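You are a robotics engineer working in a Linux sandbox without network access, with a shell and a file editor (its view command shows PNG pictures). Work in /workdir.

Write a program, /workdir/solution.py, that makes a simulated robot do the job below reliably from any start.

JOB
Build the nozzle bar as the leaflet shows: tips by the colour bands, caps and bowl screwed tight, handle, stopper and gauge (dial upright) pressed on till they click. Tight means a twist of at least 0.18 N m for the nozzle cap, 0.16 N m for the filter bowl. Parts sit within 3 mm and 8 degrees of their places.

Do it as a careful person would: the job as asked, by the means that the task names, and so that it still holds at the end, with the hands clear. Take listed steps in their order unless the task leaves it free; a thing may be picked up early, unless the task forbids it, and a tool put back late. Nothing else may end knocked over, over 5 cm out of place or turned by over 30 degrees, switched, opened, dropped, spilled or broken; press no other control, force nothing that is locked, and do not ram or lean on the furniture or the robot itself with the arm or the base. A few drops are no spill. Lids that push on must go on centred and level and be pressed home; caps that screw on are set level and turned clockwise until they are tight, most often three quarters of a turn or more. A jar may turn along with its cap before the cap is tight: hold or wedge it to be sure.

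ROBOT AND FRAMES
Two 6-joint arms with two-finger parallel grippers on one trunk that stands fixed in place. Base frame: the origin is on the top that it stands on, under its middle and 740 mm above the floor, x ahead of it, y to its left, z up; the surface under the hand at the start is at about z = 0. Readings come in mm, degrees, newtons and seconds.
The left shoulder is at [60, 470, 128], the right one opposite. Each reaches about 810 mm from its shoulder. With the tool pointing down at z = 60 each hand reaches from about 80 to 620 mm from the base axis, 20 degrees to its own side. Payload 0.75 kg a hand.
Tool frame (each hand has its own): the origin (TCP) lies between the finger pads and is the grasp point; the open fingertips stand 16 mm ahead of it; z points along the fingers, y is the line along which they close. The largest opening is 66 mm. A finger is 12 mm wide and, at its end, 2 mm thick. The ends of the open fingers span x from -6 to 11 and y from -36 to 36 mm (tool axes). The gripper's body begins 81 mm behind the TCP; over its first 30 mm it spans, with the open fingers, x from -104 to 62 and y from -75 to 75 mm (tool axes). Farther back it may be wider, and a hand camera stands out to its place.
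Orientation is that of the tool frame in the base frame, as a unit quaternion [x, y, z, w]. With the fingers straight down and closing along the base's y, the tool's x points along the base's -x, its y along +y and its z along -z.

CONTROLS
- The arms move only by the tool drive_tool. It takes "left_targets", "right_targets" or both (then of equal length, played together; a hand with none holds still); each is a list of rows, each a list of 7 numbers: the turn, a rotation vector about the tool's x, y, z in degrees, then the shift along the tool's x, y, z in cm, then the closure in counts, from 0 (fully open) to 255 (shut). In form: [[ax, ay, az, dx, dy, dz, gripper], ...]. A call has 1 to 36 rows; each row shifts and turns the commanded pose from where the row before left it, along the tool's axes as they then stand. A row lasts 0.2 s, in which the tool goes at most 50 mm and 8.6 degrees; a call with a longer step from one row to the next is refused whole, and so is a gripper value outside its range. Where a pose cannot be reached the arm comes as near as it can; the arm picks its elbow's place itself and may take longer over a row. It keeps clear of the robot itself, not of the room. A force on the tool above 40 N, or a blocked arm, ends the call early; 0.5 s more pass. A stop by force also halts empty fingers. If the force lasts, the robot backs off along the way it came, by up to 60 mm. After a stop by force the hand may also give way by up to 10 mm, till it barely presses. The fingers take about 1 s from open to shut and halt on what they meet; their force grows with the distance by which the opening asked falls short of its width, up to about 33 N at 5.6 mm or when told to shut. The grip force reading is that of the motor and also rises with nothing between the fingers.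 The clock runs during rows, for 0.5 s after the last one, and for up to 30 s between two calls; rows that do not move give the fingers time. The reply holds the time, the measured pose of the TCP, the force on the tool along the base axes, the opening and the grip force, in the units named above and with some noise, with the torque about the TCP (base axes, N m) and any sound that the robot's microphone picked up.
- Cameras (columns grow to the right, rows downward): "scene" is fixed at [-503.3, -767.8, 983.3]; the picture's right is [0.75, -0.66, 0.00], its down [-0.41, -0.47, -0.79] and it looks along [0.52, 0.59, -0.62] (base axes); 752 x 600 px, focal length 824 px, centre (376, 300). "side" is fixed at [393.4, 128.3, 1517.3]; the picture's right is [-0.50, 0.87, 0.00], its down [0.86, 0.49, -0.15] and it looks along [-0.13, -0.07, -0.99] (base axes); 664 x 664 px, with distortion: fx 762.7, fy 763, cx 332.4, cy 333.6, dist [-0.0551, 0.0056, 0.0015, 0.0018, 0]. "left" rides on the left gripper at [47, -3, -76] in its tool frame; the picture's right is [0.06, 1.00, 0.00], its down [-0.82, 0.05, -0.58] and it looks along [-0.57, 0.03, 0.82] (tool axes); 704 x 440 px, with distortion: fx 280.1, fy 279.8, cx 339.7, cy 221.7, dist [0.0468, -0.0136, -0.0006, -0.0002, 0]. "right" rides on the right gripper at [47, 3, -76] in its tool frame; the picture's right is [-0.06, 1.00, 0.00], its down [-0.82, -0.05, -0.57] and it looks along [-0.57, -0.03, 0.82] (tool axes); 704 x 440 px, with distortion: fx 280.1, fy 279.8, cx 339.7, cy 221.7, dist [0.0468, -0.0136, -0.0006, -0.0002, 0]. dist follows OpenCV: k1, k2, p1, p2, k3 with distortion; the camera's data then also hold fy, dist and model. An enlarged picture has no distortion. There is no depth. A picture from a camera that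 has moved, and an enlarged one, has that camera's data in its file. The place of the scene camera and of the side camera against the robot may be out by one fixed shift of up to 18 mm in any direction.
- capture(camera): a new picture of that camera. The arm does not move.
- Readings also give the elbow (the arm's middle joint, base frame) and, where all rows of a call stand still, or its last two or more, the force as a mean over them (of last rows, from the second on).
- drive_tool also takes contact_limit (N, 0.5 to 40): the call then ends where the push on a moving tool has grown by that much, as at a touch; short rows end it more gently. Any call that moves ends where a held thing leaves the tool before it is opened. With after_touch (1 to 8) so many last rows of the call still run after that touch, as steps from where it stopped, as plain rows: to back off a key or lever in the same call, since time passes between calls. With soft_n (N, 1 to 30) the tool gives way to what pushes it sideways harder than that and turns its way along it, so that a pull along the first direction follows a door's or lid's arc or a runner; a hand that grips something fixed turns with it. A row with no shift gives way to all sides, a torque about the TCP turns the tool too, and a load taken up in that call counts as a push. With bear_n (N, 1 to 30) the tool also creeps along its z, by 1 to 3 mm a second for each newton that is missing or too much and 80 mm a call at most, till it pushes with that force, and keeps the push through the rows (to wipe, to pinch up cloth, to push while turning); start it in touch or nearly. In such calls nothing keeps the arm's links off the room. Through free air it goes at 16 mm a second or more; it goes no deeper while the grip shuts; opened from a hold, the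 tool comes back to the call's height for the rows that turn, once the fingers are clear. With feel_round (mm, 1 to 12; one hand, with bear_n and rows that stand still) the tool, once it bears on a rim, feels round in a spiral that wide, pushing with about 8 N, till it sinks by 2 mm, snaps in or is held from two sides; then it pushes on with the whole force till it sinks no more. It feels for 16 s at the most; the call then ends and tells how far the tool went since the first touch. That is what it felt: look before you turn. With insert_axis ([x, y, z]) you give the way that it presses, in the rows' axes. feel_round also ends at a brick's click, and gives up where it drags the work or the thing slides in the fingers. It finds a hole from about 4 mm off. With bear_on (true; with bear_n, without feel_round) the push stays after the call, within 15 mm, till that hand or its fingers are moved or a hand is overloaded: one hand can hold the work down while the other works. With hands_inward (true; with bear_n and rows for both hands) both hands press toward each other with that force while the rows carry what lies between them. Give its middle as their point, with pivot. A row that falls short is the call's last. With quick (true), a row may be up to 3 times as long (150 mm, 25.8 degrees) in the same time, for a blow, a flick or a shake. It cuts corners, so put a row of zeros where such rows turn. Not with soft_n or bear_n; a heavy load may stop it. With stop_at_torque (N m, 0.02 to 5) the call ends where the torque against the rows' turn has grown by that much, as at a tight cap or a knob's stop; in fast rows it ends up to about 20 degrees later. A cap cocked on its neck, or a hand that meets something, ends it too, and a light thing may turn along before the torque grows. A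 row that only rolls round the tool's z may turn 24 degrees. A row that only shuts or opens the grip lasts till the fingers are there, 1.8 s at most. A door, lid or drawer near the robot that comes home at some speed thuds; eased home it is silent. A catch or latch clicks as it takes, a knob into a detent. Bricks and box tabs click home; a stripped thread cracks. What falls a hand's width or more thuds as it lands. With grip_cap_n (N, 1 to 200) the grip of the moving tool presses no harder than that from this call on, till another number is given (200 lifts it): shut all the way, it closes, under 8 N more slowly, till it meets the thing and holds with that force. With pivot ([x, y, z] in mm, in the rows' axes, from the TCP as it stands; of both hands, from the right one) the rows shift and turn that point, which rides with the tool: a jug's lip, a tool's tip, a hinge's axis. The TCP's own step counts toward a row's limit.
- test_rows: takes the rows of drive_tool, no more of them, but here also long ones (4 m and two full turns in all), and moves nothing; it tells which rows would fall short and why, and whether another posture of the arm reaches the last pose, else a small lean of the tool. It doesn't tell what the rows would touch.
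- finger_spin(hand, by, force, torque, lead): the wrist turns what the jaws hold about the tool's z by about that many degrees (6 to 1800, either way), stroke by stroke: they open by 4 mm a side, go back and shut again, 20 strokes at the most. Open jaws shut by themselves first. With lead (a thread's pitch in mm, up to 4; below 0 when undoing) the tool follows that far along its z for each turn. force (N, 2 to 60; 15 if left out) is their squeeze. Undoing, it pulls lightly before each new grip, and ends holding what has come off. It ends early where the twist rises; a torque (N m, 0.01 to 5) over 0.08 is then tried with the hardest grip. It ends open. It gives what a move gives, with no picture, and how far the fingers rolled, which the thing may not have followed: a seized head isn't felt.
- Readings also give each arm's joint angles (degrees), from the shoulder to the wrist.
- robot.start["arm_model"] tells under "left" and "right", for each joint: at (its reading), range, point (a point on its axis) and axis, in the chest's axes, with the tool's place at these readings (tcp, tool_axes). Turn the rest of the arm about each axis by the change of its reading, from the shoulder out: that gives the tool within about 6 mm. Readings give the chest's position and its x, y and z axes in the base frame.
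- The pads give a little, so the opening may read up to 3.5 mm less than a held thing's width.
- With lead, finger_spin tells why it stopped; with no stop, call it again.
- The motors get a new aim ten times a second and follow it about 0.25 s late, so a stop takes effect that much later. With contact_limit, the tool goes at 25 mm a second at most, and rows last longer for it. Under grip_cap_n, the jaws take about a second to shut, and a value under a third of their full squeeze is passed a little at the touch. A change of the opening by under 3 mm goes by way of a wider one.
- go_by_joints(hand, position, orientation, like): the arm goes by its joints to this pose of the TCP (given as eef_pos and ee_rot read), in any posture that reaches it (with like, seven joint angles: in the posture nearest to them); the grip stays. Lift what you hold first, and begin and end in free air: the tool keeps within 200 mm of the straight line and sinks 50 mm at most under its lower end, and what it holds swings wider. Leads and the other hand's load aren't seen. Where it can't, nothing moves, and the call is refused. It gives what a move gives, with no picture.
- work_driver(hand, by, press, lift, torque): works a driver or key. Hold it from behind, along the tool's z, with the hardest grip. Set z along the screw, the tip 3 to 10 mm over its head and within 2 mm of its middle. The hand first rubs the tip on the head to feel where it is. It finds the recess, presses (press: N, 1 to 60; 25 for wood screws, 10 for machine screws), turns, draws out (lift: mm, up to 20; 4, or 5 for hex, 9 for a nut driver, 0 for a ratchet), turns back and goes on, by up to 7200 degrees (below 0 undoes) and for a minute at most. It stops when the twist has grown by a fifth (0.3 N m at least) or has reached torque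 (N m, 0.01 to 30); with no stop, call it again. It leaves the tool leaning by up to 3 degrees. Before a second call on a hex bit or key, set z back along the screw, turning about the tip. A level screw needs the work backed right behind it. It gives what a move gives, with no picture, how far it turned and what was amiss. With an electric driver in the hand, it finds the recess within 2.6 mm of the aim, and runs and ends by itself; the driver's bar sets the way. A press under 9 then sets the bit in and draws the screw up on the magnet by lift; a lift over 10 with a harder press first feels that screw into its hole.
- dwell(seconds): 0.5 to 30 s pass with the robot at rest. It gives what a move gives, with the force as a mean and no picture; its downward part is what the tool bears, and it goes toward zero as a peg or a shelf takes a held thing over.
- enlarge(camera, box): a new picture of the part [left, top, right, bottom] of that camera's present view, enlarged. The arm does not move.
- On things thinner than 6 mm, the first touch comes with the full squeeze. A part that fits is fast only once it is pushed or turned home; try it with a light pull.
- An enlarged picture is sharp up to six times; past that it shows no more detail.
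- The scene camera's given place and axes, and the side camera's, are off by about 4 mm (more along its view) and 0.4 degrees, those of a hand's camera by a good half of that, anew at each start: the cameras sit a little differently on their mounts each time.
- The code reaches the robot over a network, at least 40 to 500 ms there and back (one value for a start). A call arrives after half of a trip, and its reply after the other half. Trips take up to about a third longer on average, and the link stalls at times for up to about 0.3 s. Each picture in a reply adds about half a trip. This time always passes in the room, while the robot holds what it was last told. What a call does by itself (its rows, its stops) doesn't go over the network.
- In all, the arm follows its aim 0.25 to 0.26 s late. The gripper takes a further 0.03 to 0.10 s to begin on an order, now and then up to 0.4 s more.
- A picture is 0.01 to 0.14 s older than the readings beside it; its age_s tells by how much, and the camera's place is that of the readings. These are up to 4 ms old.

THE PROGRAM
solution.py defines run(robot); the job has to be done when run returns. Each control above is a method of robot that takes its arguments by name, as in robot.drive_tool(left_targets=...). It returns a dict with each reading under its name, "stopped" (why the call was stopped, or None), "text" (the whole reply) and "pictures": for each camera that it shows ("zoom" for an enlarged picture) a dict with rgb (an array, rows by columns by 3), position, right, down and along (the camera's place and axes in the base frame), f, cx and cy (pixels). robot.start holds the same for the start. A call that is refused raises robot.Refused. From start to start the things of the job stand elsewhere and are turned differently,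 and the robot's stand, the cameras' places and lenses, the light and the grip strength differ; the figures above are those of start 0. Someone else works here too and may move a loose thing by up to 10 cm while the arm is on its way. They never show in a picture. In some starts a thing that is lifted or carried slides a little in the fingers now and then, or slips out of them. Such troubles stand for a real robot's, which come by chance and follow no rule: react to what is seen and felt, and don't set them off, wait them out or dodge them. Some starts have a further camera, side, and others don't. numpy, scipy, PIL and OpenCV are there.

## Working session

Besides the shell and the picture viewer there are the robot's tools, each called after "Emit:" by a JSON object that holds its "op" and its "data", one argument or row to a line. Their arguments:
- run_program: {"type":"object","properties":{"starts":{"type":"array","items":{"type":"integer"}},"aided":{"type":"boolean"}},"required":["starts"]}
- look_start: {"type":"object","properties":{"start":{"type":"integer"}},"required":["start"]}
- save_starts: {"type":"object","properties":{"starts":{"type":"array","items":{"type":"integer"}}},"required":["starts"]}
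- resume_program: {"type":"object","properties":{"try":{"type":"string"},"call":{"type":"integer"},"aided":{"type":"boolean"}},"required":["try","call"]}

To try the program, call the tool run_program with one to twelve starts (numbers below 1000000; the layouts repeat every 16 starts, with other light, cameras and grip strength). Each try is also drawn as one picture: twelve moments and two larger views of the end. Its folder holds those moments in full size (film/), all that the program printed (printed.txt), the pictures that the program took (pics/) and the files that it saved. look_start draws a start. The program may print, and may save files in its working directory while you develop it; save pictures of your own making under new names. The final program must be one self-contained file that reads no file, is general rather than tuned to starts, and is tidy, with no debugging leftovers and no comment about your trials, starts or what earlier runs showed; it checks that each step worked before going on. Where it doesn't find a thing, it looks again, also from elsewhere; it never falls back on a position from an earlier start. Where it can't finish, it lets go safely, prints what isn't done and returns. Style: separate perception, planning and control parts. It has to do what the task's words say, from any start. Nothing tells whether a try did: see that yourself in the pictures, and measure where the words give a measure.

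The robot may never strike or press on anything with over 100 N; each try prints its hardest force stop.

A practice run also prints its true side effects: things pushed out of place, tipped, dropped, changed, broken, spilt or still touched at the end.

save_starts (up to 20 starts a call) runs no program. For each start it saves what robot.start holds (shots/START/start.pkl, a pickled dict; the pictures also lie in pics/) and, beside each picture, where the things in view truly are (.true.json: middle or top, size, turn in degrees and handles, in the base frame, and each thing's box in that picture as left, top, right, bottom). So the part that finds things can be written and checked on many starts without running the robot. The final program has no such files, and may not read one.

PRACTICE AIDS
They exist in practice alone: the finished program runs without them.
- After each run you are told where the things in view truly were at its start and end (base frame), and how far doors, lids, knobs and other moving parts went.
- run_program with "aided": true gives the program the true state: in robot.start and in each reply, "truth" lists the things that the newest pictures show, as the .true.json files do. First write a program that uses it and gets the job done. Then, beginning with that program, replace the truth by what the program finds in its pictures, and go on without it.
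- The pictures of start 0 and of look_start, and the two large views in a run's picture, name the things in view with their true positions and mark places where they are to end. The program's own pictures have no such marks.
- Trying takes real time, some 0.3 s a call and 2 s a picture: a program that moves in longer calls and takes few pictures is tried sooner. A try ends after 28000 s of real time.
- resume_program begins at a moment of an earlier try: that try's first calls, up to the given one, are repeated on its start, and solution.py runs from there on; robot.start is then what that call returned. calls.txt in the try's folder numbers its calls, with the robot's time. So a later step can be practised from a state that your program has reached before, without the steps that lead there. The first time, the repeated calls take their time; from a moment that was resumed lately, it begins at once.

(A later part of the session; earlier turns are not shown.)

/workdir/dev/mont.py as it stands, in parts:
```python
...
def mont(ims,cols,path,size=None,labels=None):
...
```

```bash
cd /workdir; cat src/55_parts* src/90_job*; sed -n 1,5p runs/033_start101/calls.txt; wc -l runs/033_start101/calls.txt
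```

```text
# ======================================================================================
# Perception: the loose parts
# ======================================================================================

SPOTTED_PAINTS = sorted({kind.paint for kind in KINDS})


def blobs(view, known):
    """Patches of a part's paint and size that the known solids don't explain: kinds and pixel."""
    stride = 2 if view.size[0] > 500 else 1
    tones = tone(view.rgb[::stride, ::stride])
    maps = np.array([paint_map(tones, paint) for paint in (*SPOTTED_PAINTS, "table", "grey")])
    labels = np.where(maps.max(0) > 0.4, maps.argmax(0), -1)
    pixels = np.stack(np.meshgrid(*(np.arange(0, size, 2 * stride) for size in view.size)), -1)
    _, _, behind, which = (a.reshape(*pixels.shape[:2], -1)[..., 0]
                           for a in view.cast(known, view.rays(pixels).reshape(-1, 3)))
    on_rack = np.isin(which, [number for number, (solid, _) in enumerate(known) if solid in RACK])
    for number, paint in enumerate(SPOTTED_PAINTS):
        hidden = (cv2.dilate(np.uint8((which >= 0) & ~on_rack), np.ones((3, 3)))
                  | cv2.dilate(np.uint8(behind == PAINT[paint]), np.ones((5, 5))))
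        hidden = cv2.resize(hidden, labels.shape[::-1], interpolation=cv2.INTER_NEAREST)
        mask = cv2.morphologyEx(np.uint8((labels == number) & (hidden == 0)), cv2.MORPH_CLOSE, np.ones((3, 3)))
        _, _, stats, middles = cv2.connectedComponentsWithStats(mask)
        kinds = [kind for kind in KINDS if kind.paint == paint]
        for count, pixel in zip(stats[1:, cv2.CC_STAT_AREA], middles[1:] * stride):
            point = view.ground(pixel, 15)
            area = count * (stride / view.scale(point)) ** 2
            on_table = TABLE_XS[0] < point[0] < TABLE_XS[1] and TABLE_YS[0] < point[1] < TABLE_YS[1]
            if (on_table and view.looks_down_on(point) and view.scale(point) > 0.5 and count > 5
                    and 0.1 * kinds[0].width ** 2 < area < 7 * max(kind.reach for kind in kinds) ** 2):
                yield kinds, pixel


class Patch:
    """A square of a view about a point: for each paint, how much better than the known solids it
    explains each cell."""
    CELLS = 24

    def __init__(self, view, point, half, known):
        self.view, self.step = view, half / self.CELLS * view.scale(point)
        offsets = np.arange(-self.CELLS, self.CELLS + 1) * self.step
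        pixels = view.pixels(point) + np.stack(np.meshgrid(offsets, offsets), -1)
        self.rays, self.shape = view.rays(pixels).reshape(-1, 3), pixels.shape[:2]
        depth, _, behind, _ = view.cast(known, self.rays)
        tones = tone(view.colours(pixels))
        like = np.array([paint_map(tones, paint) for paint in PAINTS], np.float32)
        self.clear = view.holds(pixels) & (depth.reshape(self.shape) > np.linalg.norm(point - view.eye) - 8)
        self.gains = (like - np.take_along_axis(like, behind.reshape(1, *self.shape), 0)) * self.clear

    def paints(self, part):
        _, _, paint, which = cast(part.solids, self.view.eye, self.rays)
        return np.where(which >= 0, paint, -1).reshape(self.shape)

    def gain(self, part):
        """By how many cells a part explains the patch better, and that as a share of its own cells."""
        paints = self.paints(part)
        cells = paints >= 0
        gain = np.take_along_axis(self.gains, paints[None], 0)[0][cells].sum()
        return gain, gain / max((cells & self.clear).sum(), 0.6 * cells.sum(), 1)

    def spill(self, part):
        """The share of the cells round a part that show its paint too."""
        cells = np.uint8(self.paints(part) >= 0)
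        width = 1 + 2 * int(np.ceil(2 / self.step))
        inner, outer = (cv2.dilate(cells, np.ones((size, size))) for size in (width, width + 4))
        ring = (outer > inner) & self.clear
        return (self.gains[PAINT[part.kind.paint]][ring] > 0.3).sum() / (ring.sum() + 1)

    def slide(self, part, reach):
        """Slides a part along the table to where it explains the patch best; tells its gain there."""
        paints = self.paints(part)
        total = sum(cv2.filter2D(self.gains[paint], -1, np.float32(paints == paint), borderType=cv2.BORDER_CONSTANT)
                    for paint in np.unique(paints[paints >= 0])) + np.zeros(self.shape)
        offsets = np.stack(np.meshgrid(*[np.arange(-self.CELLS, self.CELLS + 1)] * 2), -1) * self.step
        total[np.linalg.norm(offsets, axis=2) > reach * self.view.scale(part.middle)] = -np.inf
        best = np.unravel_index(total.argmax(), self.shape)
        middle = self.view.ground(self.view.pixels(part.middle) + offsets[best], part.middle[2])
        part.pose = frame(middle - part.middle) @ part.pose
        return total[best]


def resting_poses(kind):
    for tilt_deg in kind.tilts:
        count = 1 if tilt_deg % 180 == 0 else 16
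        turns = np.arange(12) * np.pi / 12 if kind is HANDLE and count == 1 else np.arange(count) * 2 * np.pi / count
        yield from (kind.resting(tilt_deg, turn) for turn in turns)


def stands(part):
    return tilt(part.pose) < 12 * DEG


def refit(view, part, others, shift=2.5):
    """Fits a resting part's edges; one that doesn't stand may lean on something."""
    level = abs(part.pose[2, 2]) > np.cos(12 * DEG)
    covariance = (spread_at(part.pose, frame(part.middle), (shift, shift, 2), (0.8, 0.8, 3 * shift)) if level
                  else spread_at(part.pose, frame(part.middle), (shift, shift, 2.5), (5, 5, 3 * shift)))
    return fit(view, part.kind.solids, part.pose, covariance, others, slack=part.kind.slack)


def beside_rack(rack, point):
    return RACK[0].distance(carry(inverse(rack), [(*point[:2], 5)]))[0]


def recognise(view, pixel, kinds, known, rack, closely=False):
    """The part, of one of these kinds and resting in any way, that a view shows near a pixel."""
    choices, apart = (9, 20 * DEG) if closely else (2, 40 * DEG)
    reach = max(kind.reach for kind in kinds)
    patch = Patch(view, view.ground(pixel, 15), 2 * reach + 8, known)
    guesses = []
    for kind in kinds:
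        for pose in resting_poses(kind):
            for floor in (0, kind.pocket if pose[2, 2] > 0.9 else RACK_TOP):
                height = carry(pose, kind.middle)[2] + floor
                point = view.ground(pixel, height)
                if floor == 0 or beside_rack(rack, point) < reach:
                    part = Part(kind, frame((*point[:2], floor)) @ pose, np.linalg.norm(point - view.eye))
                    gain = patch.slide(part, reach + 6)
                    if (beside_rack(rack, part.middle) < -2) == (floor > 0):
                        guesses.append((gain * (1.1 if stands(part) else 1), part))
    guesses.sort(key=lambda guess: -guess[0])
    tried, matches = [], []
    for gain, part in guesses:
        alike = any(other.kind is part.kind and angle_between(other.pose[:3, 2], part.pose[:3, 2]) < apart
                    and (part.kind is not HANDLE or abs(other.pose[:3, 1] @ part.pose[:3, 1]) > np.cos(apart))
                    for other in tried)
        if alike or len(tried) == choices or gain <= max(0.6 * guesses[0][0], 0):
            continue
        tried.append(part)
        found = refit(view, part, known)
        if closely:
            middle = carry(found.pose, part.kind.middle)
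            back = view.ground(view.pixels(middle), part.middle[2]) - middle
            found = refit(view, Part(part.kind, frame(back) @ found.pose), known)
        part = Part(part.kind, found.pose, part.seen_from)
        gain, share = patch.gain(part)
        least_score = 0.15 if share > (0.45 if closely else 0.6) else 0.27
        if share > 0.2 and found.score > least_score and found.count >= 20 and patch.spill(part) < 0.2:
            matches.append((gain / guesses[0][0], (found.score - 0.25) * found.count + (5 if closely else 12) * stands(part),
                            found.count, part))
    count = np.mean([match[2] for match in matches]) if matches else 1
    return max(matches, key=lambda match: match[0] + match[1] / count, default=[None])[-1]


def pocket_is_filled(view, rack, known):
    """Whether the stopper, which is as white as the rack, covers its pocket; None if that isn't seen."""
    middle = rack @ frame((0, STOPPER_POCKET_Y, RACK_TOP))
    hole, rim = carry(middle, grid((-3, 0, 3), (-3, 0, 3), [0])), carry(middle, grid((-18, 18), (-15, 0, 15), [0]))
    pixels = view.pixels(hole)
    depths = view.cast(known, view.rays(pixels))[0] - np.linalg.norm(hole - view.eye, axis=1)
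    if not (view.holds(pixels, 15).all() and view.looks_down_on(hole[0])
            and depths.min() > -3 and view.scale(hole[0]) > 0.75):
        return None
    inside, outside = (tone(view.colours(view.pixels(points)[None]))[0] for points in (hole, rim))
    if np.abs(inside[:, 1:]).max() > 0.2 or paint_map(outside, "white").max() < 0.4:
        return None
    return bool(np.quantile(inside[:, 0], 0.2) > np.quantile(outside[:, 0], 0.7) - 0.45)


def is_gone(view, part, known):
    """Whether a view shows just the table and the known solids about where a part should be."""
    if not (view.holds(view.pixels(part.middle), 20) and view.looks_down_on(part.middle)
            and view.scale(part.middle) > 0.6):
        return False
    doubt = 0.03 * np.linalg.norm(part.middle - view.eye)
    patch = Patch(view, part.middle, part.kind.reach + doubt + 4, known)
    cells = patch.paints(part) >= 0
    return bool((patch.clear & cells).sum() > 0.8 * cells.sum()
                and patch.slide(Part(part.kind, part.pose), doubt) < -0.35 * cells.sum())


def is_missing(view, part, others):
    """Whether a view shows something else where other solids don't hide a part's paint."""
    across = np.linspace(-0.5, 0.5, 11) * part.kind.width
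    pixels = view.pixels(carry(part.pose, grid(across, across, np.linspace(0, part.kind.height, 21))))
    _, _, paint, which = view.cast(part.solids + others, view.rays(pixels))
    pixels = pixels[view.holds(pixels) & (which < len(part.solids)) & (paint == PAINT[part.kind.paint])]
    return len(pixels) > 150 and paint_map(tone(view.colours(pixels[None])), part.kind.paint).mean() < 0.15


def dial_turn(view, pose):
    """How far about the gauge's axis the top of the dial's print lies from the pose's x, if it is legible."""
    angles = np.arange(360) * DEG
    if angle_between(pose[:3, 2], view.eye - carry(pose, GAUGE.height * EZ)) > 70 * DEG:
        return None

    def ring(radii):
        points = np.stack([np.outer(radii, np.cos(angles)), np.outer(radii, np.sin(angles)),
                           np.full((len(radii), 360), GAUGE.height)], -1)
        return tone(view.colours(view.pixels(carry(pose, points)))).mean(0)

    def smooth(values, width):
        return cv2.GaussianBlur(np.tile(values, 3)[None], (0, 0), width)[0, 360:720]

    redness = smooth(ring(np.linspace(4, 8.5, 8))[:, 1], 4)
    if redness.max() - np.median(redness) < 0.08:
        return None
    turn = angles[redness.argmax()] - 135 * DEG
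    light = ring(np.linspace(16.3, 18.2, 4))[:, 0]
    ticks = ((smooth(light, 6) - light) * np.exp(16j * angles)).sum()
    return turn + np.clip(wrap(np.angle(ticks) / 16 - turn, 22.5 * DEG), -6 * DEG, 6 * DEG)


def read_dial(view, part):
    """Turns a gauge's pose about its axis so that its x points to the top of the dial's print."""
    turn = dial_turn(view, part.pose) if part.kind is GAUGE else None
    if turn is not None:
        part.pose, part.dial_read = part.pose @ frame(R=rot(EZ * turn)), True


def is_turned_right(part, bar):
    """Whether a gauge's print is upright from the bar's front, or a handle's wings lie along the bar."""
    turn, turns = heading((inverse(bar) @ part.pose)[:3, 0]), part.kind.turns
    return not turns or part.turn_known and abs(wrap(turn, 2 * np.pi / turns)) < 4 * DEG




# ======================================================================================
# The job
# ======================================================================================

MOST_TRIES = 21


def job_steps(bands):
    """The leaflet's steps in their order."""
    necks = list(enumerate(NECK_YS, 1))
    strainers = [Step(f"strainer {n}", STRAINER, y, (NECK_TOP,), 54, 54) for n, y in necks]
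    tips = [Step(f"{band} tip {n}", TIPS[band], y, (86,), 80, 80, covers=under)
            for (n, y), band, under in zip(necks, bands, strainers)]
    caps = [Step(f"nozzle cap {n}", CAP, y, (105, 88.8, NECK_TOP), 74, 68, "screw", under)
            for (n, y), under in zip(necks, tips)]
    screen = Step("filter screen", SCREEN, FILTER_Y, (FILTER_TOP,), 56, 56)
    return [*strainers, *tips, *caps, screen,
            Step("filter bowl", BOWL, FILTER_Y, (114, FILTER_TOP), 63.5, 58, "screw", screen),
            Step("valve handle", HANDLE, STEM_Y, (STEM_TOP - 4,), 67, 65, "press"),
            Step("stopper", STOPPER, STOPPER_Y, (PORT_TOP,), 56, 54.5, "press"),
            Step("pressure gauge", GAUGE, GAUGE_Y, (PORT_TOP,), 56, 54.5, "press")]


class Job:
    def __init__(self, robot):
        self.crew = Crew(robot)
        self.crew.survey()
        self.world, self.fitter = self.crew.world, Fitter(self.crew)
        self.steps = job_steps(self.world.bands)

    def stock(self, kind):
        return [part for part in self.world.loose if part.kind is kind]

    def all_found(self):
        wanted = [step.kind for step in self.steps if not step.part]
        return all(len(self.stock(kind)) >= wanted.count(kind) for kind in wanted)

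    def next_step(self):
        """The first step whose part has to come off again, or else the first one that is due."""
        in_the_way = [step for step in self.steps if step.part and not step.is_due]
        due = [step for step in self.steps if step.is_due and not step.done]
        return next((step for step in in_the_way + due if step.tries < MOST_TRIES), None)

    def part_for(self, step):
        """Of the parts that would do, the one that leaves the shortest ways for all like steps."""
        self.crew.search(lambda: self.stock(step.kind), step.last_seen, thorough=True)
        parts = self.stock(step.kind)
        if not parts:
            step.tries += MOST_TRIES // 3
            self.world.mirages.clear()
            raise Setback(f"no {step.kind.name} is to be found")
        steps = [step] + [other for other in self.steps if other.kind is step.kind and not other.part and other is not step]
        costs = np.array([[way_cost(self.crew.arms, part.middle, carry(self.world.bar, (0, other.y, 0)))
                           + DETOUR_COST * (not stands(part)) for part in parts] for other in steps])
        costs[0] -= 1000
        return parts[linear_sum_assignment(costs)[1][0]]

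    def advance(self, step):
        fitter = self.fitter
        if not step.is_due:
            fitter.pick(step.part, step)
            fitter.deliver(step, socket=False)
        elif step.part and step.finish == "screw":
            fitter.screw(step)
        elif step.part and step.finish == "press" and not step.pressed and is_turned_right(step.part, self.world.bar):
            fitter.press_home(step)
        else:
            fitter.pick(step.part or self.part_for(step), step)
            fitter.deliver(step)

    def recover(self, step):
        """Puts down what is still held, frees the hands, and looks where a part was lost."""
        fitter, lost = self.fitter, None
        for _ in range(2):
            if fitter.has_load:
                with contextlib.suppress(Setback):
                    fitter.deliver(step, socket=False)
        with contextlib.suppress(Setback):
            if fitter.load:
                lost = fitter.held
                step.last_seen = lost.middle
                fitter.release()
        for arm in self.crew.arms:
            with contextlib.suppress(Setback):
                if arm.tool[2, 3] < 130:
                    arm.open_to(max(arm.opening + 9, 30))
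                    fitter.back_off(arm)
        if step.last_seen is not None and not step.part:
            for other in self.exposed_near(step.last_seen):
                with contextlib.suppress(Setback):
                    if other.part or other is step and lost:
                        fitter.revisit(other, other.part or lost)
            with contextlib.suppress(Setback):
                self.crew.look_at((*step.last_seen[:2], BEAM_FOOT), 150)

    def exposed_near(self, point):
        """The steps near a point whose parts would be neither fast nor covered."""
        return [step for step in self.steps if not (step.finish and step.done)
                and not any(other.covers is step and other.part for other in self.steps)
                and np.linalg.norm((carry(self.world.bar, (0, step.y, 0)) - point)[:2]) < 45]

    def work(self):
        while step := self.next_step():
            step.tries += 1
            try:
                self.advance(step)
            except Setback as setback:
                print(f"{step.name}: {setback}")
                self.recover(step)
        for arm in self.crew.arms:
            with contextlib.suppress(Setback):
                self.crew.park(arm)


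def run(robot):
    try:
        job = Job(robot)
    except Setback as setback:
        print(f"Nothing is done: {setback}")
        return
    job.crew.search(job.all_found)
    job.work()
    undone = [step.name for step in job.steps if not step.done]
    print("Not done: " + ", ".join(undone) if undone else "The nozzle bar is built.")
1 3.1 s drive_tool
2 4.5 s drive_tool
3 4.7 s enlarge
4 6.1 s drive_tool
5 9.3 s drive_tool
1186 runs/033_start101/calls.txt
```

```bash
cd /workdir; ls runs/033_start101; ls runs/033_start101/pics | wc -l; ls runs/033_start101/pics | sed -n 1,10p; awk '$2>1330 && $2<1500' runs/033_start101/calls.txt | tr '\n' ';'; cat dev/mont.py
```

```text
calls.txt
film
film.png
pics
printed.txt
solution.py
626
000_left.json
000_left.png
000_right.json
000_right.png
000_scene.json
000_scene.png
000_side.json
000_side.png
003_zoom.json
003_zoom.png
834 1330.9 s drive_tool;835 1331.1 s enlarge;836 1331.6 s capture;837 1333.3 s drive_tool;838 1334.5 s drive_tool;839 1336.6 s drive_tool;840 1336.8 s enlarge;841 1342.1 s drive_tool;842 1346.6 s drive_tool;843 1347.8 s drive_tool;844 1348.0 s capture;845 1348.7 s enlarge;846 1350.9 s drive_tool;847 1352.5 s drive_tool;848 1352.7 s enlarge;849 1353.9 s drive_tool;850 1355.9 s drive_tool;851 1357.1 s drive_tool;852 1358.2 s drive_tool;853 1359.3 s drive_tool;854 1360.9 s drive_tool;855 1363.0 s drive_tool;856 1363.2 s enlarge;857 1367.3 s drive_tool;858 1367.5 s enlarge;859 1369.1 s drive_tool;860 1370.3 s drive_tool;861 1371.5 s drive_tool;862 1372.6 s drive_tool;863 1372.8 s enlarge;864 1375.0 s drive_tool;865 1376.3 s drive_tool;866 1376.5 s enlarge;867 1378.3 s drive_tool;868 1380.0 s drive_tool;869 1381.1 s drive_tool;870 1383.3 s drive_tool;871 1383.5 s enlarge;872 1387.6 s drive_tool;873 1389.0 s drive_tool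;874 1389.2 s capture;875 1390.2 s enlarge;876 1391.7 s drive_tool;877 1393.8 s drive_tool;878 1398.2 s drive_tool;879 1402.5 s drive_tool;880 1403.8 s drive_tool;881 1404.1 s capture;882 1409.0 s drive_tool;883 1416.5 s drive_tool;884 1416.7 s capture;885 1425.3 s drive_tool;886 1429.8 s drive_tool;887 1430.0 s capture;888 1435.9 s drive_tool;889 1440.5 s drive_tool;890 1441.4 s drive_tool;891 1441.6 s capture;892 1442.5 s enlarge;893 1444.0 s drive_tool;894 1446.1 s drive_tool;895 1450.7 s drive_tool;896 1454.8 s drive_tool;897 1455.0 s capture;898 1459.8 s drive_tool;899 1467.3 s drive_tool;900 1467.5 s capture;901 1476.1 s drive_tool;902 1480.7 s drive_tool;903 1480.9 s capture;904 1486.2 s drive_tool;905 1490.5 s drive_tool;906 1490.7 s capture;907 1494.6 s drive_tool;908 1494.8 s capture;909 1498.2 s drive_tool;import cv2,numpy as np
def mont(ims,cols,path,size=None,labels=None):
    out=[]
    size=size or (ims[0].shape[1],ims[0].shape[0])
    for k,im in enumerate(ims):
        s=min(size[0]/im.shape[1],size[1]/im.shape[0])
        a=cv2.resize(np.ascontiguousarray(im[:,:,::-1]),None,fx=s,fy=s,interpolation=cv2.INTER_AREA if s<1 else cv2.INTER_CUBIC)[:size[1],:size[0]]
        b=np.zeros((size[1],size[0],3),np.uint8); b[:a.shape[0],:a.shape[1]]=a
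        if labels is not None: cv2.putText(b,str(labels[k]),(4,16),0,.5,(255,0,255),1,cv2.LINE_AA)
        out.append(b)
    while len(out)%cols: out.append(np.zeros_like(out[0]))
    cv2.imwrite(path,np.vstack([np.hstack(out[i:i+cols]) for i in range(0,len(out),cols)]))
```

```bash
cd /workdir/dev; cat > calls_pic.py <<'EOF'
import sys,glob,numpy as np
from PIL import Image
from mont import mont
run=glob.glob('../runs/'+sys.argv[1])[0]; cols=int(sys.argv[2]); ims=[];labs=[]
for n in sys.argv[3:]:
    for f in sorted(glob.glob(f'{run}/pics/{int(n):03d}_*.png')):
        ims.append(np.array(Image.open(f).convert('RGB'))); labs.append(f.split('/')[-1])
mont(ims,cols,'../pics/s.png',(1500//cols,int(1500//cols*0.66)),labs)
EOF
ls ../runs/033_start101/pics | grep -E '^(87|88|89)' | grep png | tr '\n' ' '; python3 calls_pic.py 033_start101 3 871 874 875 881 884 887 891 892 897
```

```text
870_left.png 873_zoom.png 874_left.png 881_zoom.png 882_left.png 889_zoom.png 890_left.png 893_zoom.png 894_left.png 898_zoom.png 
```

View /workdir/pics/s.png

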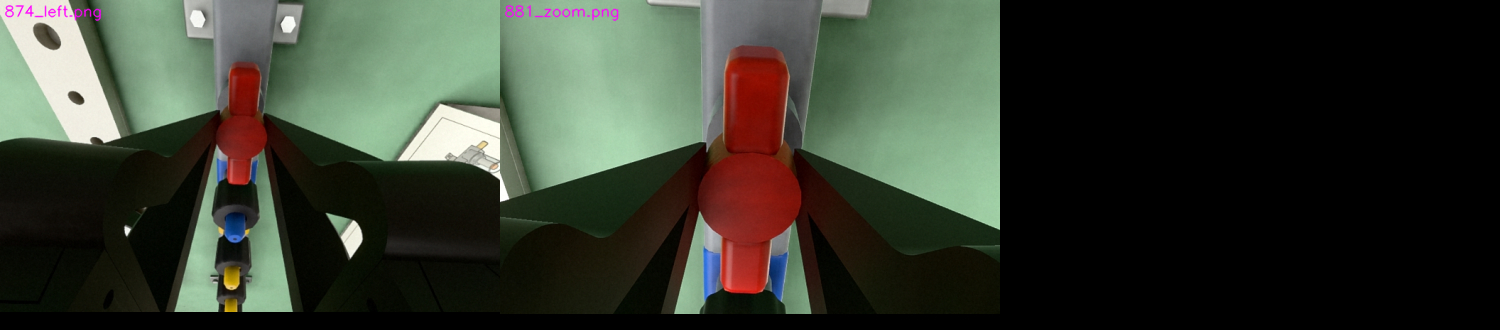

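```bash
cd /workdir/dev; cat > calls_pic.py <<'EOF'
import sys,glob,numpy as np
from PIL import Image
from mont import mont
run=glob.glob('../runs/'+sys.argv[1])[0]; cols=int(sys.argv[2]); ims=[];labs=[]
calls=[l.split() for l in open(run+'/calls.txt')]
calls=[c for c in calls if c[-1] in('capture','enlarge')]
files=sorted([f for f in glob.glob(run+'/pics/*.png') if '/000_' not in f],key=lambda f:int(f.split('/')[-1].split('_')[0]))
print(len(calls),len(files))
for c,f in zip(calls,files):
    if any(float(a.split('-')[0])<=float(c[1])<=float(a.split('-')[1]) for a in sys.argv[3:]):
        ims.append(np.array(Image.open(f).convert('RGB'))); labs.append(c[1]+' '+f.split('/')[-1])
mont(ims,cols,'../pics/s.png',(1500//cols,int(1500//cols*0.63)),labs)
EOF
python3 calls_pic.py 033_start101 3 1380-1456
```

```text
309 309
```

View /workdir/pics/s.png

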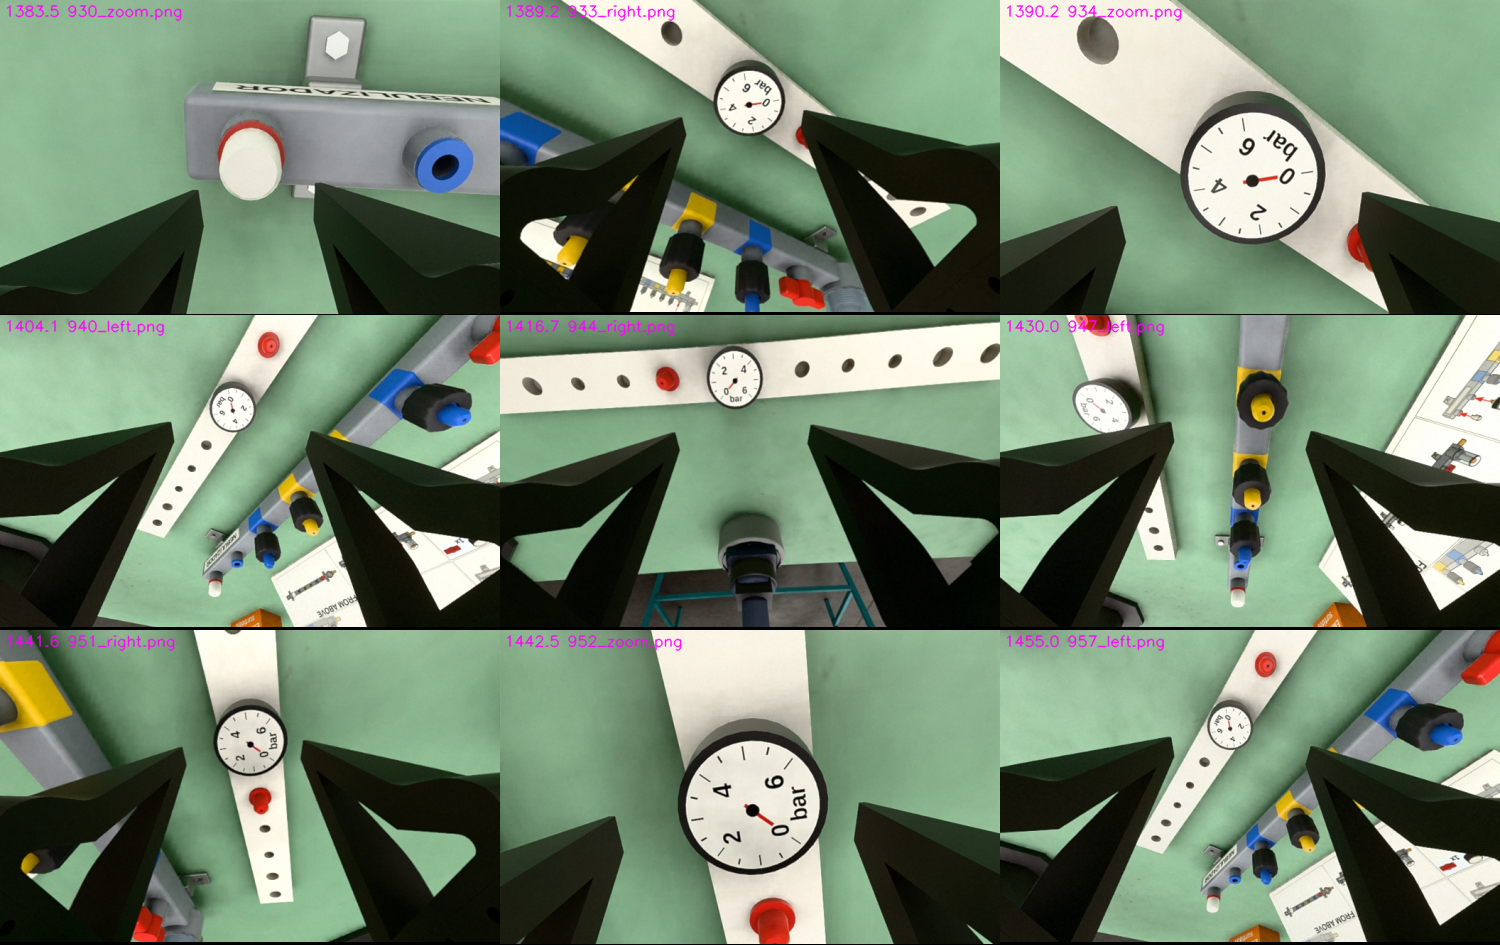

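```bash
cd /workdir; cat src/30_models* src/40_fit*
```

```text
# ======================================================================================
# Models of the things
# ======================================================================================

# The bar's axes: origin on the table under its middle, y along it to the filter, z up.
BEAM_HALF, BEAM_YS, BEAM_FOOT, BAR_TOP = 16.1, (-263.4, 277.5), 19.5, 50.0
NECK_YS, NECK_TOP = (105.0, 35.0, -35.0, -105.0), 78.0
FILTER_Y, FILTER_TOP = 245.0, 70.0
STEM_Y, STEM_FOOT, STEM_TOP = 170.0, 64.0, 78.5
GAUGE_Y, STOPPER_Y, PORT_TOP = -175.0, -240.0, 66.7
BRACKET_YS = (-207.4, 205.0)


def bar_solids(bands):
    """The bare bar with these colours of the bands."""
    def post(y, *profile):
        return Lathe(*profile, at=frame((0, y, 0)))

    top = BAR_TOP
    solids = [
        rounded_beam(BEAM_HALF, BEAM_YS, (BEAM_FOOT, top), 4, "grey"),
        post(FILTER_Y, (0, 30), (26, 30, "grey"), (26, 56, "grey"), (19.9, 56, "grey"),
             (19.9, FILTER_TOP - 1.2, "grey"), (19, FILTER_TOP - 0.2, "grey"), (13, FILTER_TOP - 0.2, "grey"),
             (13, 56, "hole"), (0, 56, "hole")),
        post(STEM_Y, (0, top), (13, top, "grey"), (13, STEM_FOOT, "grey"), (4, STEM_FOOT, "grey"),
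             (4, STEM_TOP - 1, "steel"), (3, STEM_TOP, "steel"), (0, STEM_TOP, "steel")),
        Lathe((0, 277.5), (7.8, 277.5, "brass"), (7.8, 309, "brass"), (0, 309, "brass"),
              at=frame((0, 0, 35), rot(-EX * np.pi / 2)))]
    for y, (half, *zs) in itertools.product(BRACKET_YS, ((39, 0, 4), (17.5, 4, BEAM_FOOT - 0.1))):
        solids.append(box((-half, half), (y - 11, y + 11), zs, "grey"))
    for y, colour in zip(NECK_YS, bands):
        solids.append(rounded_beam(BEAM_HALF + 0.05, (y - 14.6, y + 14.6), (BEAM_FOOT - 0.05, top + 0.05), 4, colour))
        solids.append(post(y, (0, top), (10.8, top, "grey"), (10.8, NECK_TOP - 1, "grey"),
                           (10.1, NECK_TOP - 0.3, "grey"), (7.5, NECK_TOP - 0.3, "grey"),
                           (7.5, top + 1, "hole"), (0, top + 1, "hole")))
    for y, radius, bore, colour in ((GAUGE_Y, 9, 4.3, "blue"), (STOPPER_Y, 11, 6.3, "red")):
        solids.append(post(y, (0, top), (radius, top, "grey"), (radius, PORT_TOP - 2.8, "grey"),
                           (radius, PORT_TOP, colour), (bore, PORT_TOP, colour), (bore, top + 1, "hole"),
                           (0, top + 1, "hole")))
    return solids


# The rack's axes: origin on the table under its middle, y along it as on the bar.
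RACK_HALF, RACK_TOP, STOPPER_POCKET_Y = (22.5, 245.5), 18.0, -55.0
POCKETS = {225: 7.4, 185: 7.4, 145: 5.4, 105: 5.4, 65: 5.4, 5: 4.4, -55: 6.4, -95: 5.4, -135: 5.4, -175: 7.4, -215: 7.4}
RACK = [box((-RACK_HALF[0], RACK_HALF[0]), (-RACK_HALF[1], RACK_HALF[1]), (0, RACK_TOP), "white"),
        *[Lathe((0, 0), (radius, 0, "pocket"), (radius, 0.1, "pocket"), (0, 0.1, "pocket"), at=frame((0, y, RACK_TOP)))
          for y, radius in POCKETS.items()]]

# The leaflet's axes: origin at the middle of its lower edge, y along that, leaning toward x.
LEAFLET_HALF, LEAFLET_LENGTH = 212.0, 305.0
LEAFLET_UP = np.array([np.sin(30 * DEG), 0, np.cos(30 * DEG)])
LEAFLET = [Block([corner + y * EY for corner in (0 * EX, LEAFLET_UP * LEAFLET_LENGTH, 200 * EX)
                  for y in (-LEAFLET_HALF, LEAFLET_HALF)], "white")]


def pillar(radius, height, at):
    return Lathe((0, 0), (radius, 0, "finger"), (radius, height, "finger"), (0, height, "finger"), at=at)


# The robot's trunk and the pedestals of its arms, in its base frame.
ARM_FEET = ((60, 470, 0), (60, -470, 0))
ROBOT = [pillar(48, 30, frame()), pillar(38, 105, frame()),
         pillar(26, 700, frame((0, 0, 90), rot(-EY * 19 * DEG))),
         *[pillar(radius, height, frame(foot)) for foot in ARM_FEET for radius, height in ((104, 22), (62, 165))]]


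def finger_solids(opening, *sections):
    """Both fingers in the tool's axes; a section is (z, least and most x, least and most y)."""
    return [Block([(x, side * (opening / 2 + y), z) for z, xs, ys in pair for x in xs for y in ys], "finger")
            for side in (-1, 1) for pair in zip(sections, sections[1:])]


FULL_OPENING = 66.0
FINGER_TIP = (14.2, (-0.55, 9.4), (-0.4, 1.3))
FINGER_OUTLINE = (FINGER_TIP, (-26.8, (-15.8, 11.7), (3.8, 35.6)))
FINGER_BULK = (FINGER_TIP, (-27, (-16, 18), (3.5, 20)), (-64, (-34, 34), (5, 27)))
# The pads reach beyond what shows of the fingers.
PAD_END, PAD_XS = 16.7, (-5.5, 10.0)


@dataclass(eq=False)
class Kind:
    """A kind of part. Its axes: origin at the middle of its foot, z up when it is in place."""
    name: str
    paint: str  # by which it is spotted
    solids: list
    tilts: tuple  # at which it can rest on the table, in degrees about its y
    width: float  # between the fingers
    pinch: float  # the height on its axis at which it is gripped
    pad: tuple  # where that point lies in the tool's axes
    turns: int = 0  # how many ways round are right for it; 0 for any
    pocket: float = 6.0  # the height of its foot when it stands in the rack
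    slack: float = 0.25  # how far its true outline may be from the model's
    deepest: float = -np.inf  # the height on its axis above which the fingers clear a flange

    def __post_init__(self):
        self.corners = np.vstack([solid.corners for solid in self.solids])
        self.height = self.corners[:, 2].max()
        self.middle = self.height / 2 * EZ
        self.reach = np.linalg.norm(self.corners - self.middle, axis=1).max()
        self.flip = frame(2 * self.middle, rot(EY * np.pi))

    def resting(self, tilt_deg, turn):
        """A pose in which it rests on the table with its middle over the origin."""
        R = rot(EZ * turn) @ rot(EY * tilt_deg * DEG)
        return frame((*-(R @ self.middle)[:2], -(self.corners @ R[2]).min()), R)


def nozzle_tip(paint):
    return Kind(f"{paint} tip", paint, [Lathe(
        (0, 0), (5, 0, paint), (5, 6, paint), (9.9, 6, paint), (9.9, 8.8, paint), (6.7, 8.8, paint),
        (6.6, 19.5, paint), (4.15, 25, paint), (1.1, 25, paint), (0, 25, "hole"))],
        tilts=(0, 105, 51), width=13.3, pinch=17.5, pad=(2.5, 0, 12.5), pocket=12, deepest=10.6)


TIPS = {paint: nozzle_tip(paint) for paint in ("blue", "yellow", "red")}
FLANGE_WIDTH, FLANGE_HEIGHT = 19.8, 7.4  # where a tip is gripped if the fingers come from its foot
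STRAINER = Kind("strainer", "green", [Lathe(
    (0, 0), (6.2, 0, "mesh"), (6.9, 0.7, "mesh"), (6.9, 24, "mesh"), (9.8, 24, "green"), (9.8, 32, "green"),
    (5.4, 32, "green"), (5.4, 24, "green"), (0, 24, "grey"))],
    tilts=(0, 84, 180), width=19.6, pinch=28, pad=(2.5, 0, 11.2))
CAP = Kind("nozzle cap", "black", [Lathe(
    (0, 20), (11.3, 20, "dark"), (11.3, 0, "dark"), (15.6, 0, "black"), (15.6, 22.6, "black"),
    (14.2, 24, "black"), (7, 24, "black"), (7, 20, "dark"), (0, 20, "dark"))],
    tilts=(0, 90, 180), width=32, pinch=14, pad=(0.5, 0, 8.2), slack=0.5)
SCREEN = Kind("filter screen", "orange", [Lathe(
    (0, 0), (10.5, 0, "orange"), (12, 1.5, "orange"), (12, 5, "orange"), (12, 53, "mesh"),
    (12, 56.5, "orange"), (10.5, 58, "orange"), (0, 58, "orange"))],
    tilts=(0, 90), width=24, pinch=47, pad=(1.5, 0, 7.2))
BOWL = Kind("filter bowl", "glass", [Lathe((0, 0), (24.6, 0, "glass"), (24.6, 60, "glass"), (0, 60, "glass"))],
            tilts=(0, 90), width=49.3, pinch=45, pad=(0.5, 0, 5.2), slack=0.5)
HANDLE = Kind("valve handle", "red", [
    Lathe((0, 13), (4.3, 13, "bore"), (4.3, 0, "bore"), (11, 0, "red"), (11, 16, "red"), (0, 16, "red")),
    *[rounded_beam(5.3, ys, (0.3, 15.9), 1.5, "red") for ys in ((-27.5, -8), (8, 27.5))]],
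    tilts=(0, 90, 180), width=22, pinch=9, pad=(2, 0, 9.7), turns=2)
GAUGE = Kind("pressure gauge", "black", [Lathe(
    (0, 0), (3.3, 0, "brass"), (4, 0.7, "brass"), (4, 12, "brass"), (7, 12, "brass"), (7, 22, "brass"),
    (22, 22, "black"), (22, 40, "black"), (19.6, 40, "black"), (0, 40, "white"))],
    tilts=(0, 50, 90, 180), width=44, pinch=31, pad=(1.5, 0, 7.2), turns=1)
STOPPER = Kind("stopper", "white", [Lathe(
    (0, 0), (5, 0, "plug"), (6, 1, "plug"), (6, 12, "plug"), (9.5, 12, "plug"), (9.5, 26.3, "knob"),
    (7.9, 28, "knob"), (0, 28, "plug"))],
    tilts=(0, 90, 180), width=19, pinch=22, pad=(2, 0, 9.2))
STOPPER_POCKET = frame((0, STOPPER_POCKET_Y, STOPPER.pocket))
KINDS = [STRAINER, *TIPS.values(), CAP, SCREEN, BOWL, HANDLE, GAUGE, STOPPER]
HANDLE_SPAN = 55.0


@dataclass(eq=False)
class Part:
    kind: Kind
    pose: np.ndarray
    seen_from: float = np.inf  # the distance of the nearest camera that has seen it there
    dial_read: bool = False

    @property
    def turn_known(self):
        return self.kind is not GAUGE or self.dial_read

    @property
    def middle(self):
        return carry(self.pose, self.kind.middle)

    @property
    def solids(self):
        return placed(self.kind.solids, self.pose)


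# ======================================================================================
# Perception: pictures, and fitting a model's edges to them
# ======================================================================================

def tone(rgb):
    """Logarithmic lightness and two colour shares; shade changes mainly the first."""
    red, green, blue = rgb[..., 0], rgb[..., 1], rgb[..., 2]
    top = np.maximum(np.maximum(red, green), np.maximum(blue, 0))
    light = np.log(0.5 * top + np.maximum(red + green + blue, 0) / 6 + 15)
    return np.stack([light, (red - green) / (top + 35), (blue - green) / (top + 35)], -1)


def likeness(seen, expected, light=0.45):
    """From 0 to 1: how well seen tones agree with expected ones."""
    off = seen - expected
    width = 0.07 + 0.13 * np.hypot(expected[..., 1], expected[..., 2]) + 0.08 * (expected[..., 0] < 4.3)
    miss = (off[..., 0] / light) ** 2 + (off[..., 1] ** 2 + off[..., 2] ** 2) / width ** 2
    return 1 / (1 + (miss / 4) ** 2)


def paint_map(tones, *paints):
    """How much each pixel looks like one of these paints, lit from above or from the side."""
    return np.max([likeness(tones, tone(colour).astype(np.float32))
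                   for paint in paints for colour in PALETTE[PAINT[paint]]], axis=0)


def table_colour(rgb, guess=None):
    """The table's colour in a picture: the commonest one that is near the guess."""
    pixels = cv2.resize(rgb, None, fx=0.2, fy=0.2, interpolation=cv2.INTER_AREA).reshape(-1, 3)
    tones = tone(pixels.astype(float))
    colour = TABLE_COLOUR if guess is None else guess
    for width in (0.15, 0.08, 0.05) if guess is None else (0.05,):
        alike = (np.linalg.norm(tones[:, 1:] - tone(colour)[1:], axis=1) < width) & (tones[:, 0] > 4.4)
        if alike.mean() > 0.03:
            lit = tones[:, 0] >= np.quantile(tones[alike, 0], 0.3)
            colour = np.median(pixels[alike & lit], axis=0)
    return colour


class View:
    """A picture without distortion, balanced on the table's colour, with the camera's pose in the
    world and the solids that ride in front of its lens."""

    def __init__(self, picture, table=None):
        rgb = picture["rgb"]
        self.size = np.array(rgb.shape[1::-1])
        self.focal = np.array([picture["f"], picture.get("fy", picture["f"])], float)
        self.centre = np.array([picture["cx"], picture["cy"]], float) - 0.5
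        self.table = table_colour(rgb, table)
        if np.any(picture.get("dist", 0)):
            K = np.array([[self.focal[0], 0, self.centre[0]], [0, self.focal[1], self.centre[1]], [0, 0, 1]])
            zoom = 1 + max(picture["dist"][0], 0)
            self.focal *= zoom
            maps = cv2.initUndistortRectifyMap(K, np.array(picture["dist"], float), None, K * (zoom, zoom, 1),
                                               rgb.shape[1::-1], cv2.CV_32FC1)
            rgb = cv2.remap(rgb, *maps, cv2.INTER_CUBIC, borderMode=cv2.BORDER_REPLICATE)
        gain = (TABLE_COLOUR / self.table).astype(np.float32)
        self.rgb = cv2.GaussianBlur(rgb * gain, (0, 0), 0.6)
        axes = np.array([picture["right"], picture["down"], picture["along"]], float).T
        self.camera = frame(picture["position"], Rotation.from_matrix(axes).as_matrix())
        self.riders = []

    @property
    def eye(self):
        return self.camera[:3, 3]

    def local(self, points):
        return (np.asarray(points, float) - self.eye) @ self.camera[:3, :3]

    def pixels(self, points):
        """Where points of the world appear."""
        local = self.local(points)
        return local[..., :2] / np.maximum(local[..., 2:], 1) * self.focal + self.centre

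    def scale(self, points):
        """Pixels for a millimetre at these points."""
        return self.focal[0] / np.maximum(self.local(points)[..., 2], 20)

    def rays(self, pixels):
        flat = (np.asarray(pixels, float) - self.centre) / self.focal
        return unit(np.concatenate([flat, np.ones_like(flat[..., :1])], -1)) @ self.camera[:3, :3].T

    def ground(self, pixel, height):
        """The point at this height that appears at the pixel."""
        ray = self.rays(pixel)
        return self.eye + ray * (height - self.eye[2]) / min(ray[2], -0.05)

    def cast(self, scene, rays):
        return cast(scene + [(solid, self.camera @ T) for solid, T in self.riders], self.eye, rays)

    def without(self, scene):
        """A copy in which these solids and the riders are painted over with the table's colour."""
        pixels = np.stack(np.meshgrid(*(np.arange(0, size, 4) for size in self.size)), -1)
        covered = np.uint8(self.cast(scene, self.rays(pixels).reshape(-1, 3))[3] >= 0).reshape(pixels.shape[:2])
        covered = cv2.resize(cv2.dilate(covered, np.ones((3, 3))), self.rgb.shape[1::-1])
        view = copy.copy(self)
        view.rgb = np.where(covered[..., None], np.float32(TABLE_COLOUR), self.rgb)
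        return view

    def looks_down_on(self, point):
        """Whether a point is seen steeply enough to tell where on the table it lies."""
        return self.eye[2] - point[2] > 0.38 * np.linalg.norm(point - self.eye) - 35

    def holds(self, pixels, margin=3):
        return ((pixels >= margin) & (pixels <= self.size - 1 - margin)).all(-1)

    def colours(self, pixels):
        """The colours at a grid of pixels."""
        return cv2.remap(self.rgb, pixels.astype(np.float32), None, cv2.INTER_LINEAR,
                         borderMode=cv2.BORDER_REPLICATE)


def expected_tone(paint, normal):
    lit = np.clip(normal[:, 2:], -0.3, 1)
    return tone(PALETTE[paint, 0] * lit + PALETTE[paint, 1] * (1 - lit))


class Outline:
    """The edges of a model that other solids don't hide in a view: points in the model's axes,
    directions across the edges in the picture, and for both sides the tone expected and whether
    it is the model's own. Distances across the edges count in grains: so many pixels as the model
    may be out by."""

    def __init__(self, view, solids, pose, others, density, slack):
        self.view = view
        own = placed(solids, pose)
        scene = own + others
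        points, directions = [], []
        for solid, T in own:
            spacing = max(density / view.scale(carry(T, solid.middle)), 0.7)
            p, d = solid.edges(carry(inverse(T), view.eye), spacing)
            points.append(carry(T, p))
            directions.append(d @ T[:3, :3].T)
        points, directions = np.vstack(points), np.vstack(directions)
        pixels = view.pixels(points)
        across = unit(view.pixels(points + 0.01 * directions) - pixels)[:, ::-1] * (1, -1)
        keep = view.holds(pixels) & (view.local(points)[:, 2] > 20)
        sight = points[keep] - view.eye
        keep[keep] = view.cast(scene, unit(sight))[0] > np.linalg.norm(sight, axis=1) - 1.0
        points, pixels, across = points[keep], pixels[keep], across[keep]

        def beside(offset):
            _, normal, paint, which = view.cast(scene, view.rays(pixels + offset * across))
            return expected_tone(paint, normal), (which >= 0) & (which < len(own))

        tones, is_own = (np.stack(pair, 1) for pair in zip(beside(-1.3), beside(1.3)))
        hair = 0.1 * view.scale(points)[:, None]
        keep = np.linalg.norm(beside(-hair)[0] - beside(hair)[0], axis=1) > 0.1
        keep &= (np.linalg.norm(tones[:, 0] - tones[:, 1], axis=1) > 0.12) & is_own.any(1)
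        self.points, self.across = carry(inverse(pose), points[keep]), across[keep]
        self.tones, self.own = tones[keep], is_own[keep]
        self.grain = max(1.0, slack * np.median(view.scale(points))) if len(points) else 1.0
        self.spots = self.weights = None

    def places(self, pose):
        return (self.view.pixels(carry(pose, self.points)) * self.across).sum(1) / self.grain

    def slopes(self, pose):
        """How each point moves across its edge with a small change of the pose."""
        p = self.view.local(carry(pose, self.points))
        pull = self.across * self.view.focal / p[:, 2:] / self.grain
        force = np.c_[pull, -(pull * p[:, :2]).sum(1) / p[:, 2]] @ self.view.camera[:3, :3].T @ pose[:3, :3]
        return np.c_[force, np.cross(self.points, force)]

    def find_edges(self, pose, reach, shade, choices=5):
        """Notes, for each point, the likeliest edges in the picture within reach; the model's own
        faces may be darker than expected by up to the shade."""
        steps = int(reach * self.grain) + 4
        offsets = np.arange(-steps, steps + 1)
        grid = self.view.pixels(carry(pose, self.points))[:, None] + offsets[:, None] * self.across[:, None]
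        along = self.across[:, None, ::-1] * (1, -1)
        strip = sum(self.view.colours(grid + way * along) for way in (-1, 0, 1)) / 3
        slope = np.linalg.norm(strip[:, 4:-2] - strip[:, 2:-4], axis=2)
        before, at, after = slope[:, :-2], slope[:, 1:-1], slope[:, 2:]
        tones = tone(strip)
        inner, outer = tones[:, 2:-6], tones[:, 6:-2]
        weight = ((at > before) & (at >= after)) * at ** 2 / (at ** 2 + 8 ** 2) * self.view.holds(grid[:, 4:-4])
        expected = []
        for side, seen in enumerate((inner, outer)):
            own, lit = self.own[:, side, None], self.tones[:, side, None]
            expected.append(lit + np.clip(seen - lit, -shade * own[..., None], 0) * EX)
            floor = np.where(own, 0.03, 0.3)
            weight = weight * (floor + (1 - floor) * likeness(seen, expected[-1]))
        scale = (0.6, 1, 1)
        step, due = (inner - outer) * scale, (expected[0] - expected[1]) * scale
        agreement = np.clip((unit(step) * unit(due)).sum(2), 0, 1)
        size = np.linalg.norm(step, axis=2) / np.maximum(np.linalg.norm(due, axis=2), 0.07)
        weight = weight * (0.1 + 0.9 * agreement ** 2) * np.minimum(size / 0.4, 1) ** 2
        best = np.argsort(-weight, axis=1)[:, :choices]
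        fine = np.clip((after - before) / (2 * np.maximum(2 * at - before - after, 1e-6)), -0.5, 0.5)
        self.spots = np.take_along_axis(offsets[4:-4] + fine, best, 1) / self.grain + self.places(pose)[:, None]
        self.weights = np.take_along_axis(weight, best, 1)

    def gaps(self, pose):
        return self.spots - self.places(pose)[:, None]

    def support(self, gaps, width):
        """How well edges in the picture back each point; gaps lead from points to edges."""
        return (self.weights * np.exp(-0.5 * (gaps / width) ** 2)).max(-1)

    def likeliest_change(self, pose, covariance, tries=600):
        """Of many changes drawn from the covariance, the one that the edges back best, and how coarse it is."""
        slopes = self.slopes(pose)
        values, vectors = np.linalg.eigh(covariance)
        root = vectors * np.sqrt(np.maximum(values, 0))
        motion = slopes @ root
        strengths, modes = np.linalg.eigh(motion.T @ motion / len(motion))
        strengths = np.sqrt(np.maximum(strengths, 0))
        width = max(1.5, 0.2 * strengths[-1], 0.5 * strengths[-4])
        draws = np.random.default_rng(0).normal(size=(tries, 6)) * (strengths > 0.7 * width) * 1.2
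        draws[0] = 0
        changes = draws @ (root @ modes).T
        gaps = self.gaps(pose).astype(np.float32) - (changes @ slopes.T).astype(np.float32)[..., None]
        total = self.support(gaps, width).mean(1) - 0.004 * (draws ** 2).sum(1)
        return changes[total.argmax()], width


@dataclass
class Fit:
    """A model's pose in the world, what the picture alone tells about small changes of it, and
    the share of its outline that the picture backs."""
    pose: np.ndarray
    information: np.ndarray
    score: float = 0.0
    outline: Outline = None

    @property
    def covariance(self):
        return np.linalg.inv(self.information + np.linalg.inv(spread(100, 30)))

    @property
    def count(self):
        return len(self.outline.points) if self.outline else 0


def fit(view, solids, guess, covariance, others=(), passes=3, density=5, slack=0.2, shade=0.0):
    """Fits a model's edges to a view; the covariance is that of changes to the guessed pose."""
    prior = np.linalg.inv(covariance)
    pose, width, result = guess, 2.0, Fit(guess, np.zeros((6, 6)))
    for number in range(passes):
        line = Outline(view, solids, pose, list(others), density * (1.6 if number == 0 else 1), slack)
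        if len(line.points) < 6:
            break
        if number == 0:
            slopes = line.slopes(pose)
            sway = np.sqrt(np.quantile(((slopes @ covariance) * slopes).sum(1), 0.8))
            line.find_edges(pose, np.clip(2.5 * sway, 4, 70), shade)
            jump, width = line.likeliest_change(pose, covariance)
            pose = pose @ nudge(jump)
        else:
            line.find_edges(pose, 2.5 * width + 2, shade)
        for sigma in np.geomspace(width, max(0.3 * width, 0.9), 6):
            gaps, slopes = line.gaps(pose), line.slopes(pose) / sigma
            belief = line.weights * np.exp(-0.5 * (gaps / sigma) ** 2)
            belief /= belief.sum(1, keepdims=True) + 0.2
            information = slopes.T @ (slopes * belief.sum(1)[:, None]) / 4
            pull = slopes.T @ (belief * gaps).sum(1) / sigma / 4 - prior @ change(guess, pose)
            pose = pose @ nudge(np.linalg.solve(information + prior, pull))
        width = max(0.5 * width, 1.5)
        result = Fit(pose, information, float(line.support(line.gaps(pose), 1.3).mean()), line)
    return result
```

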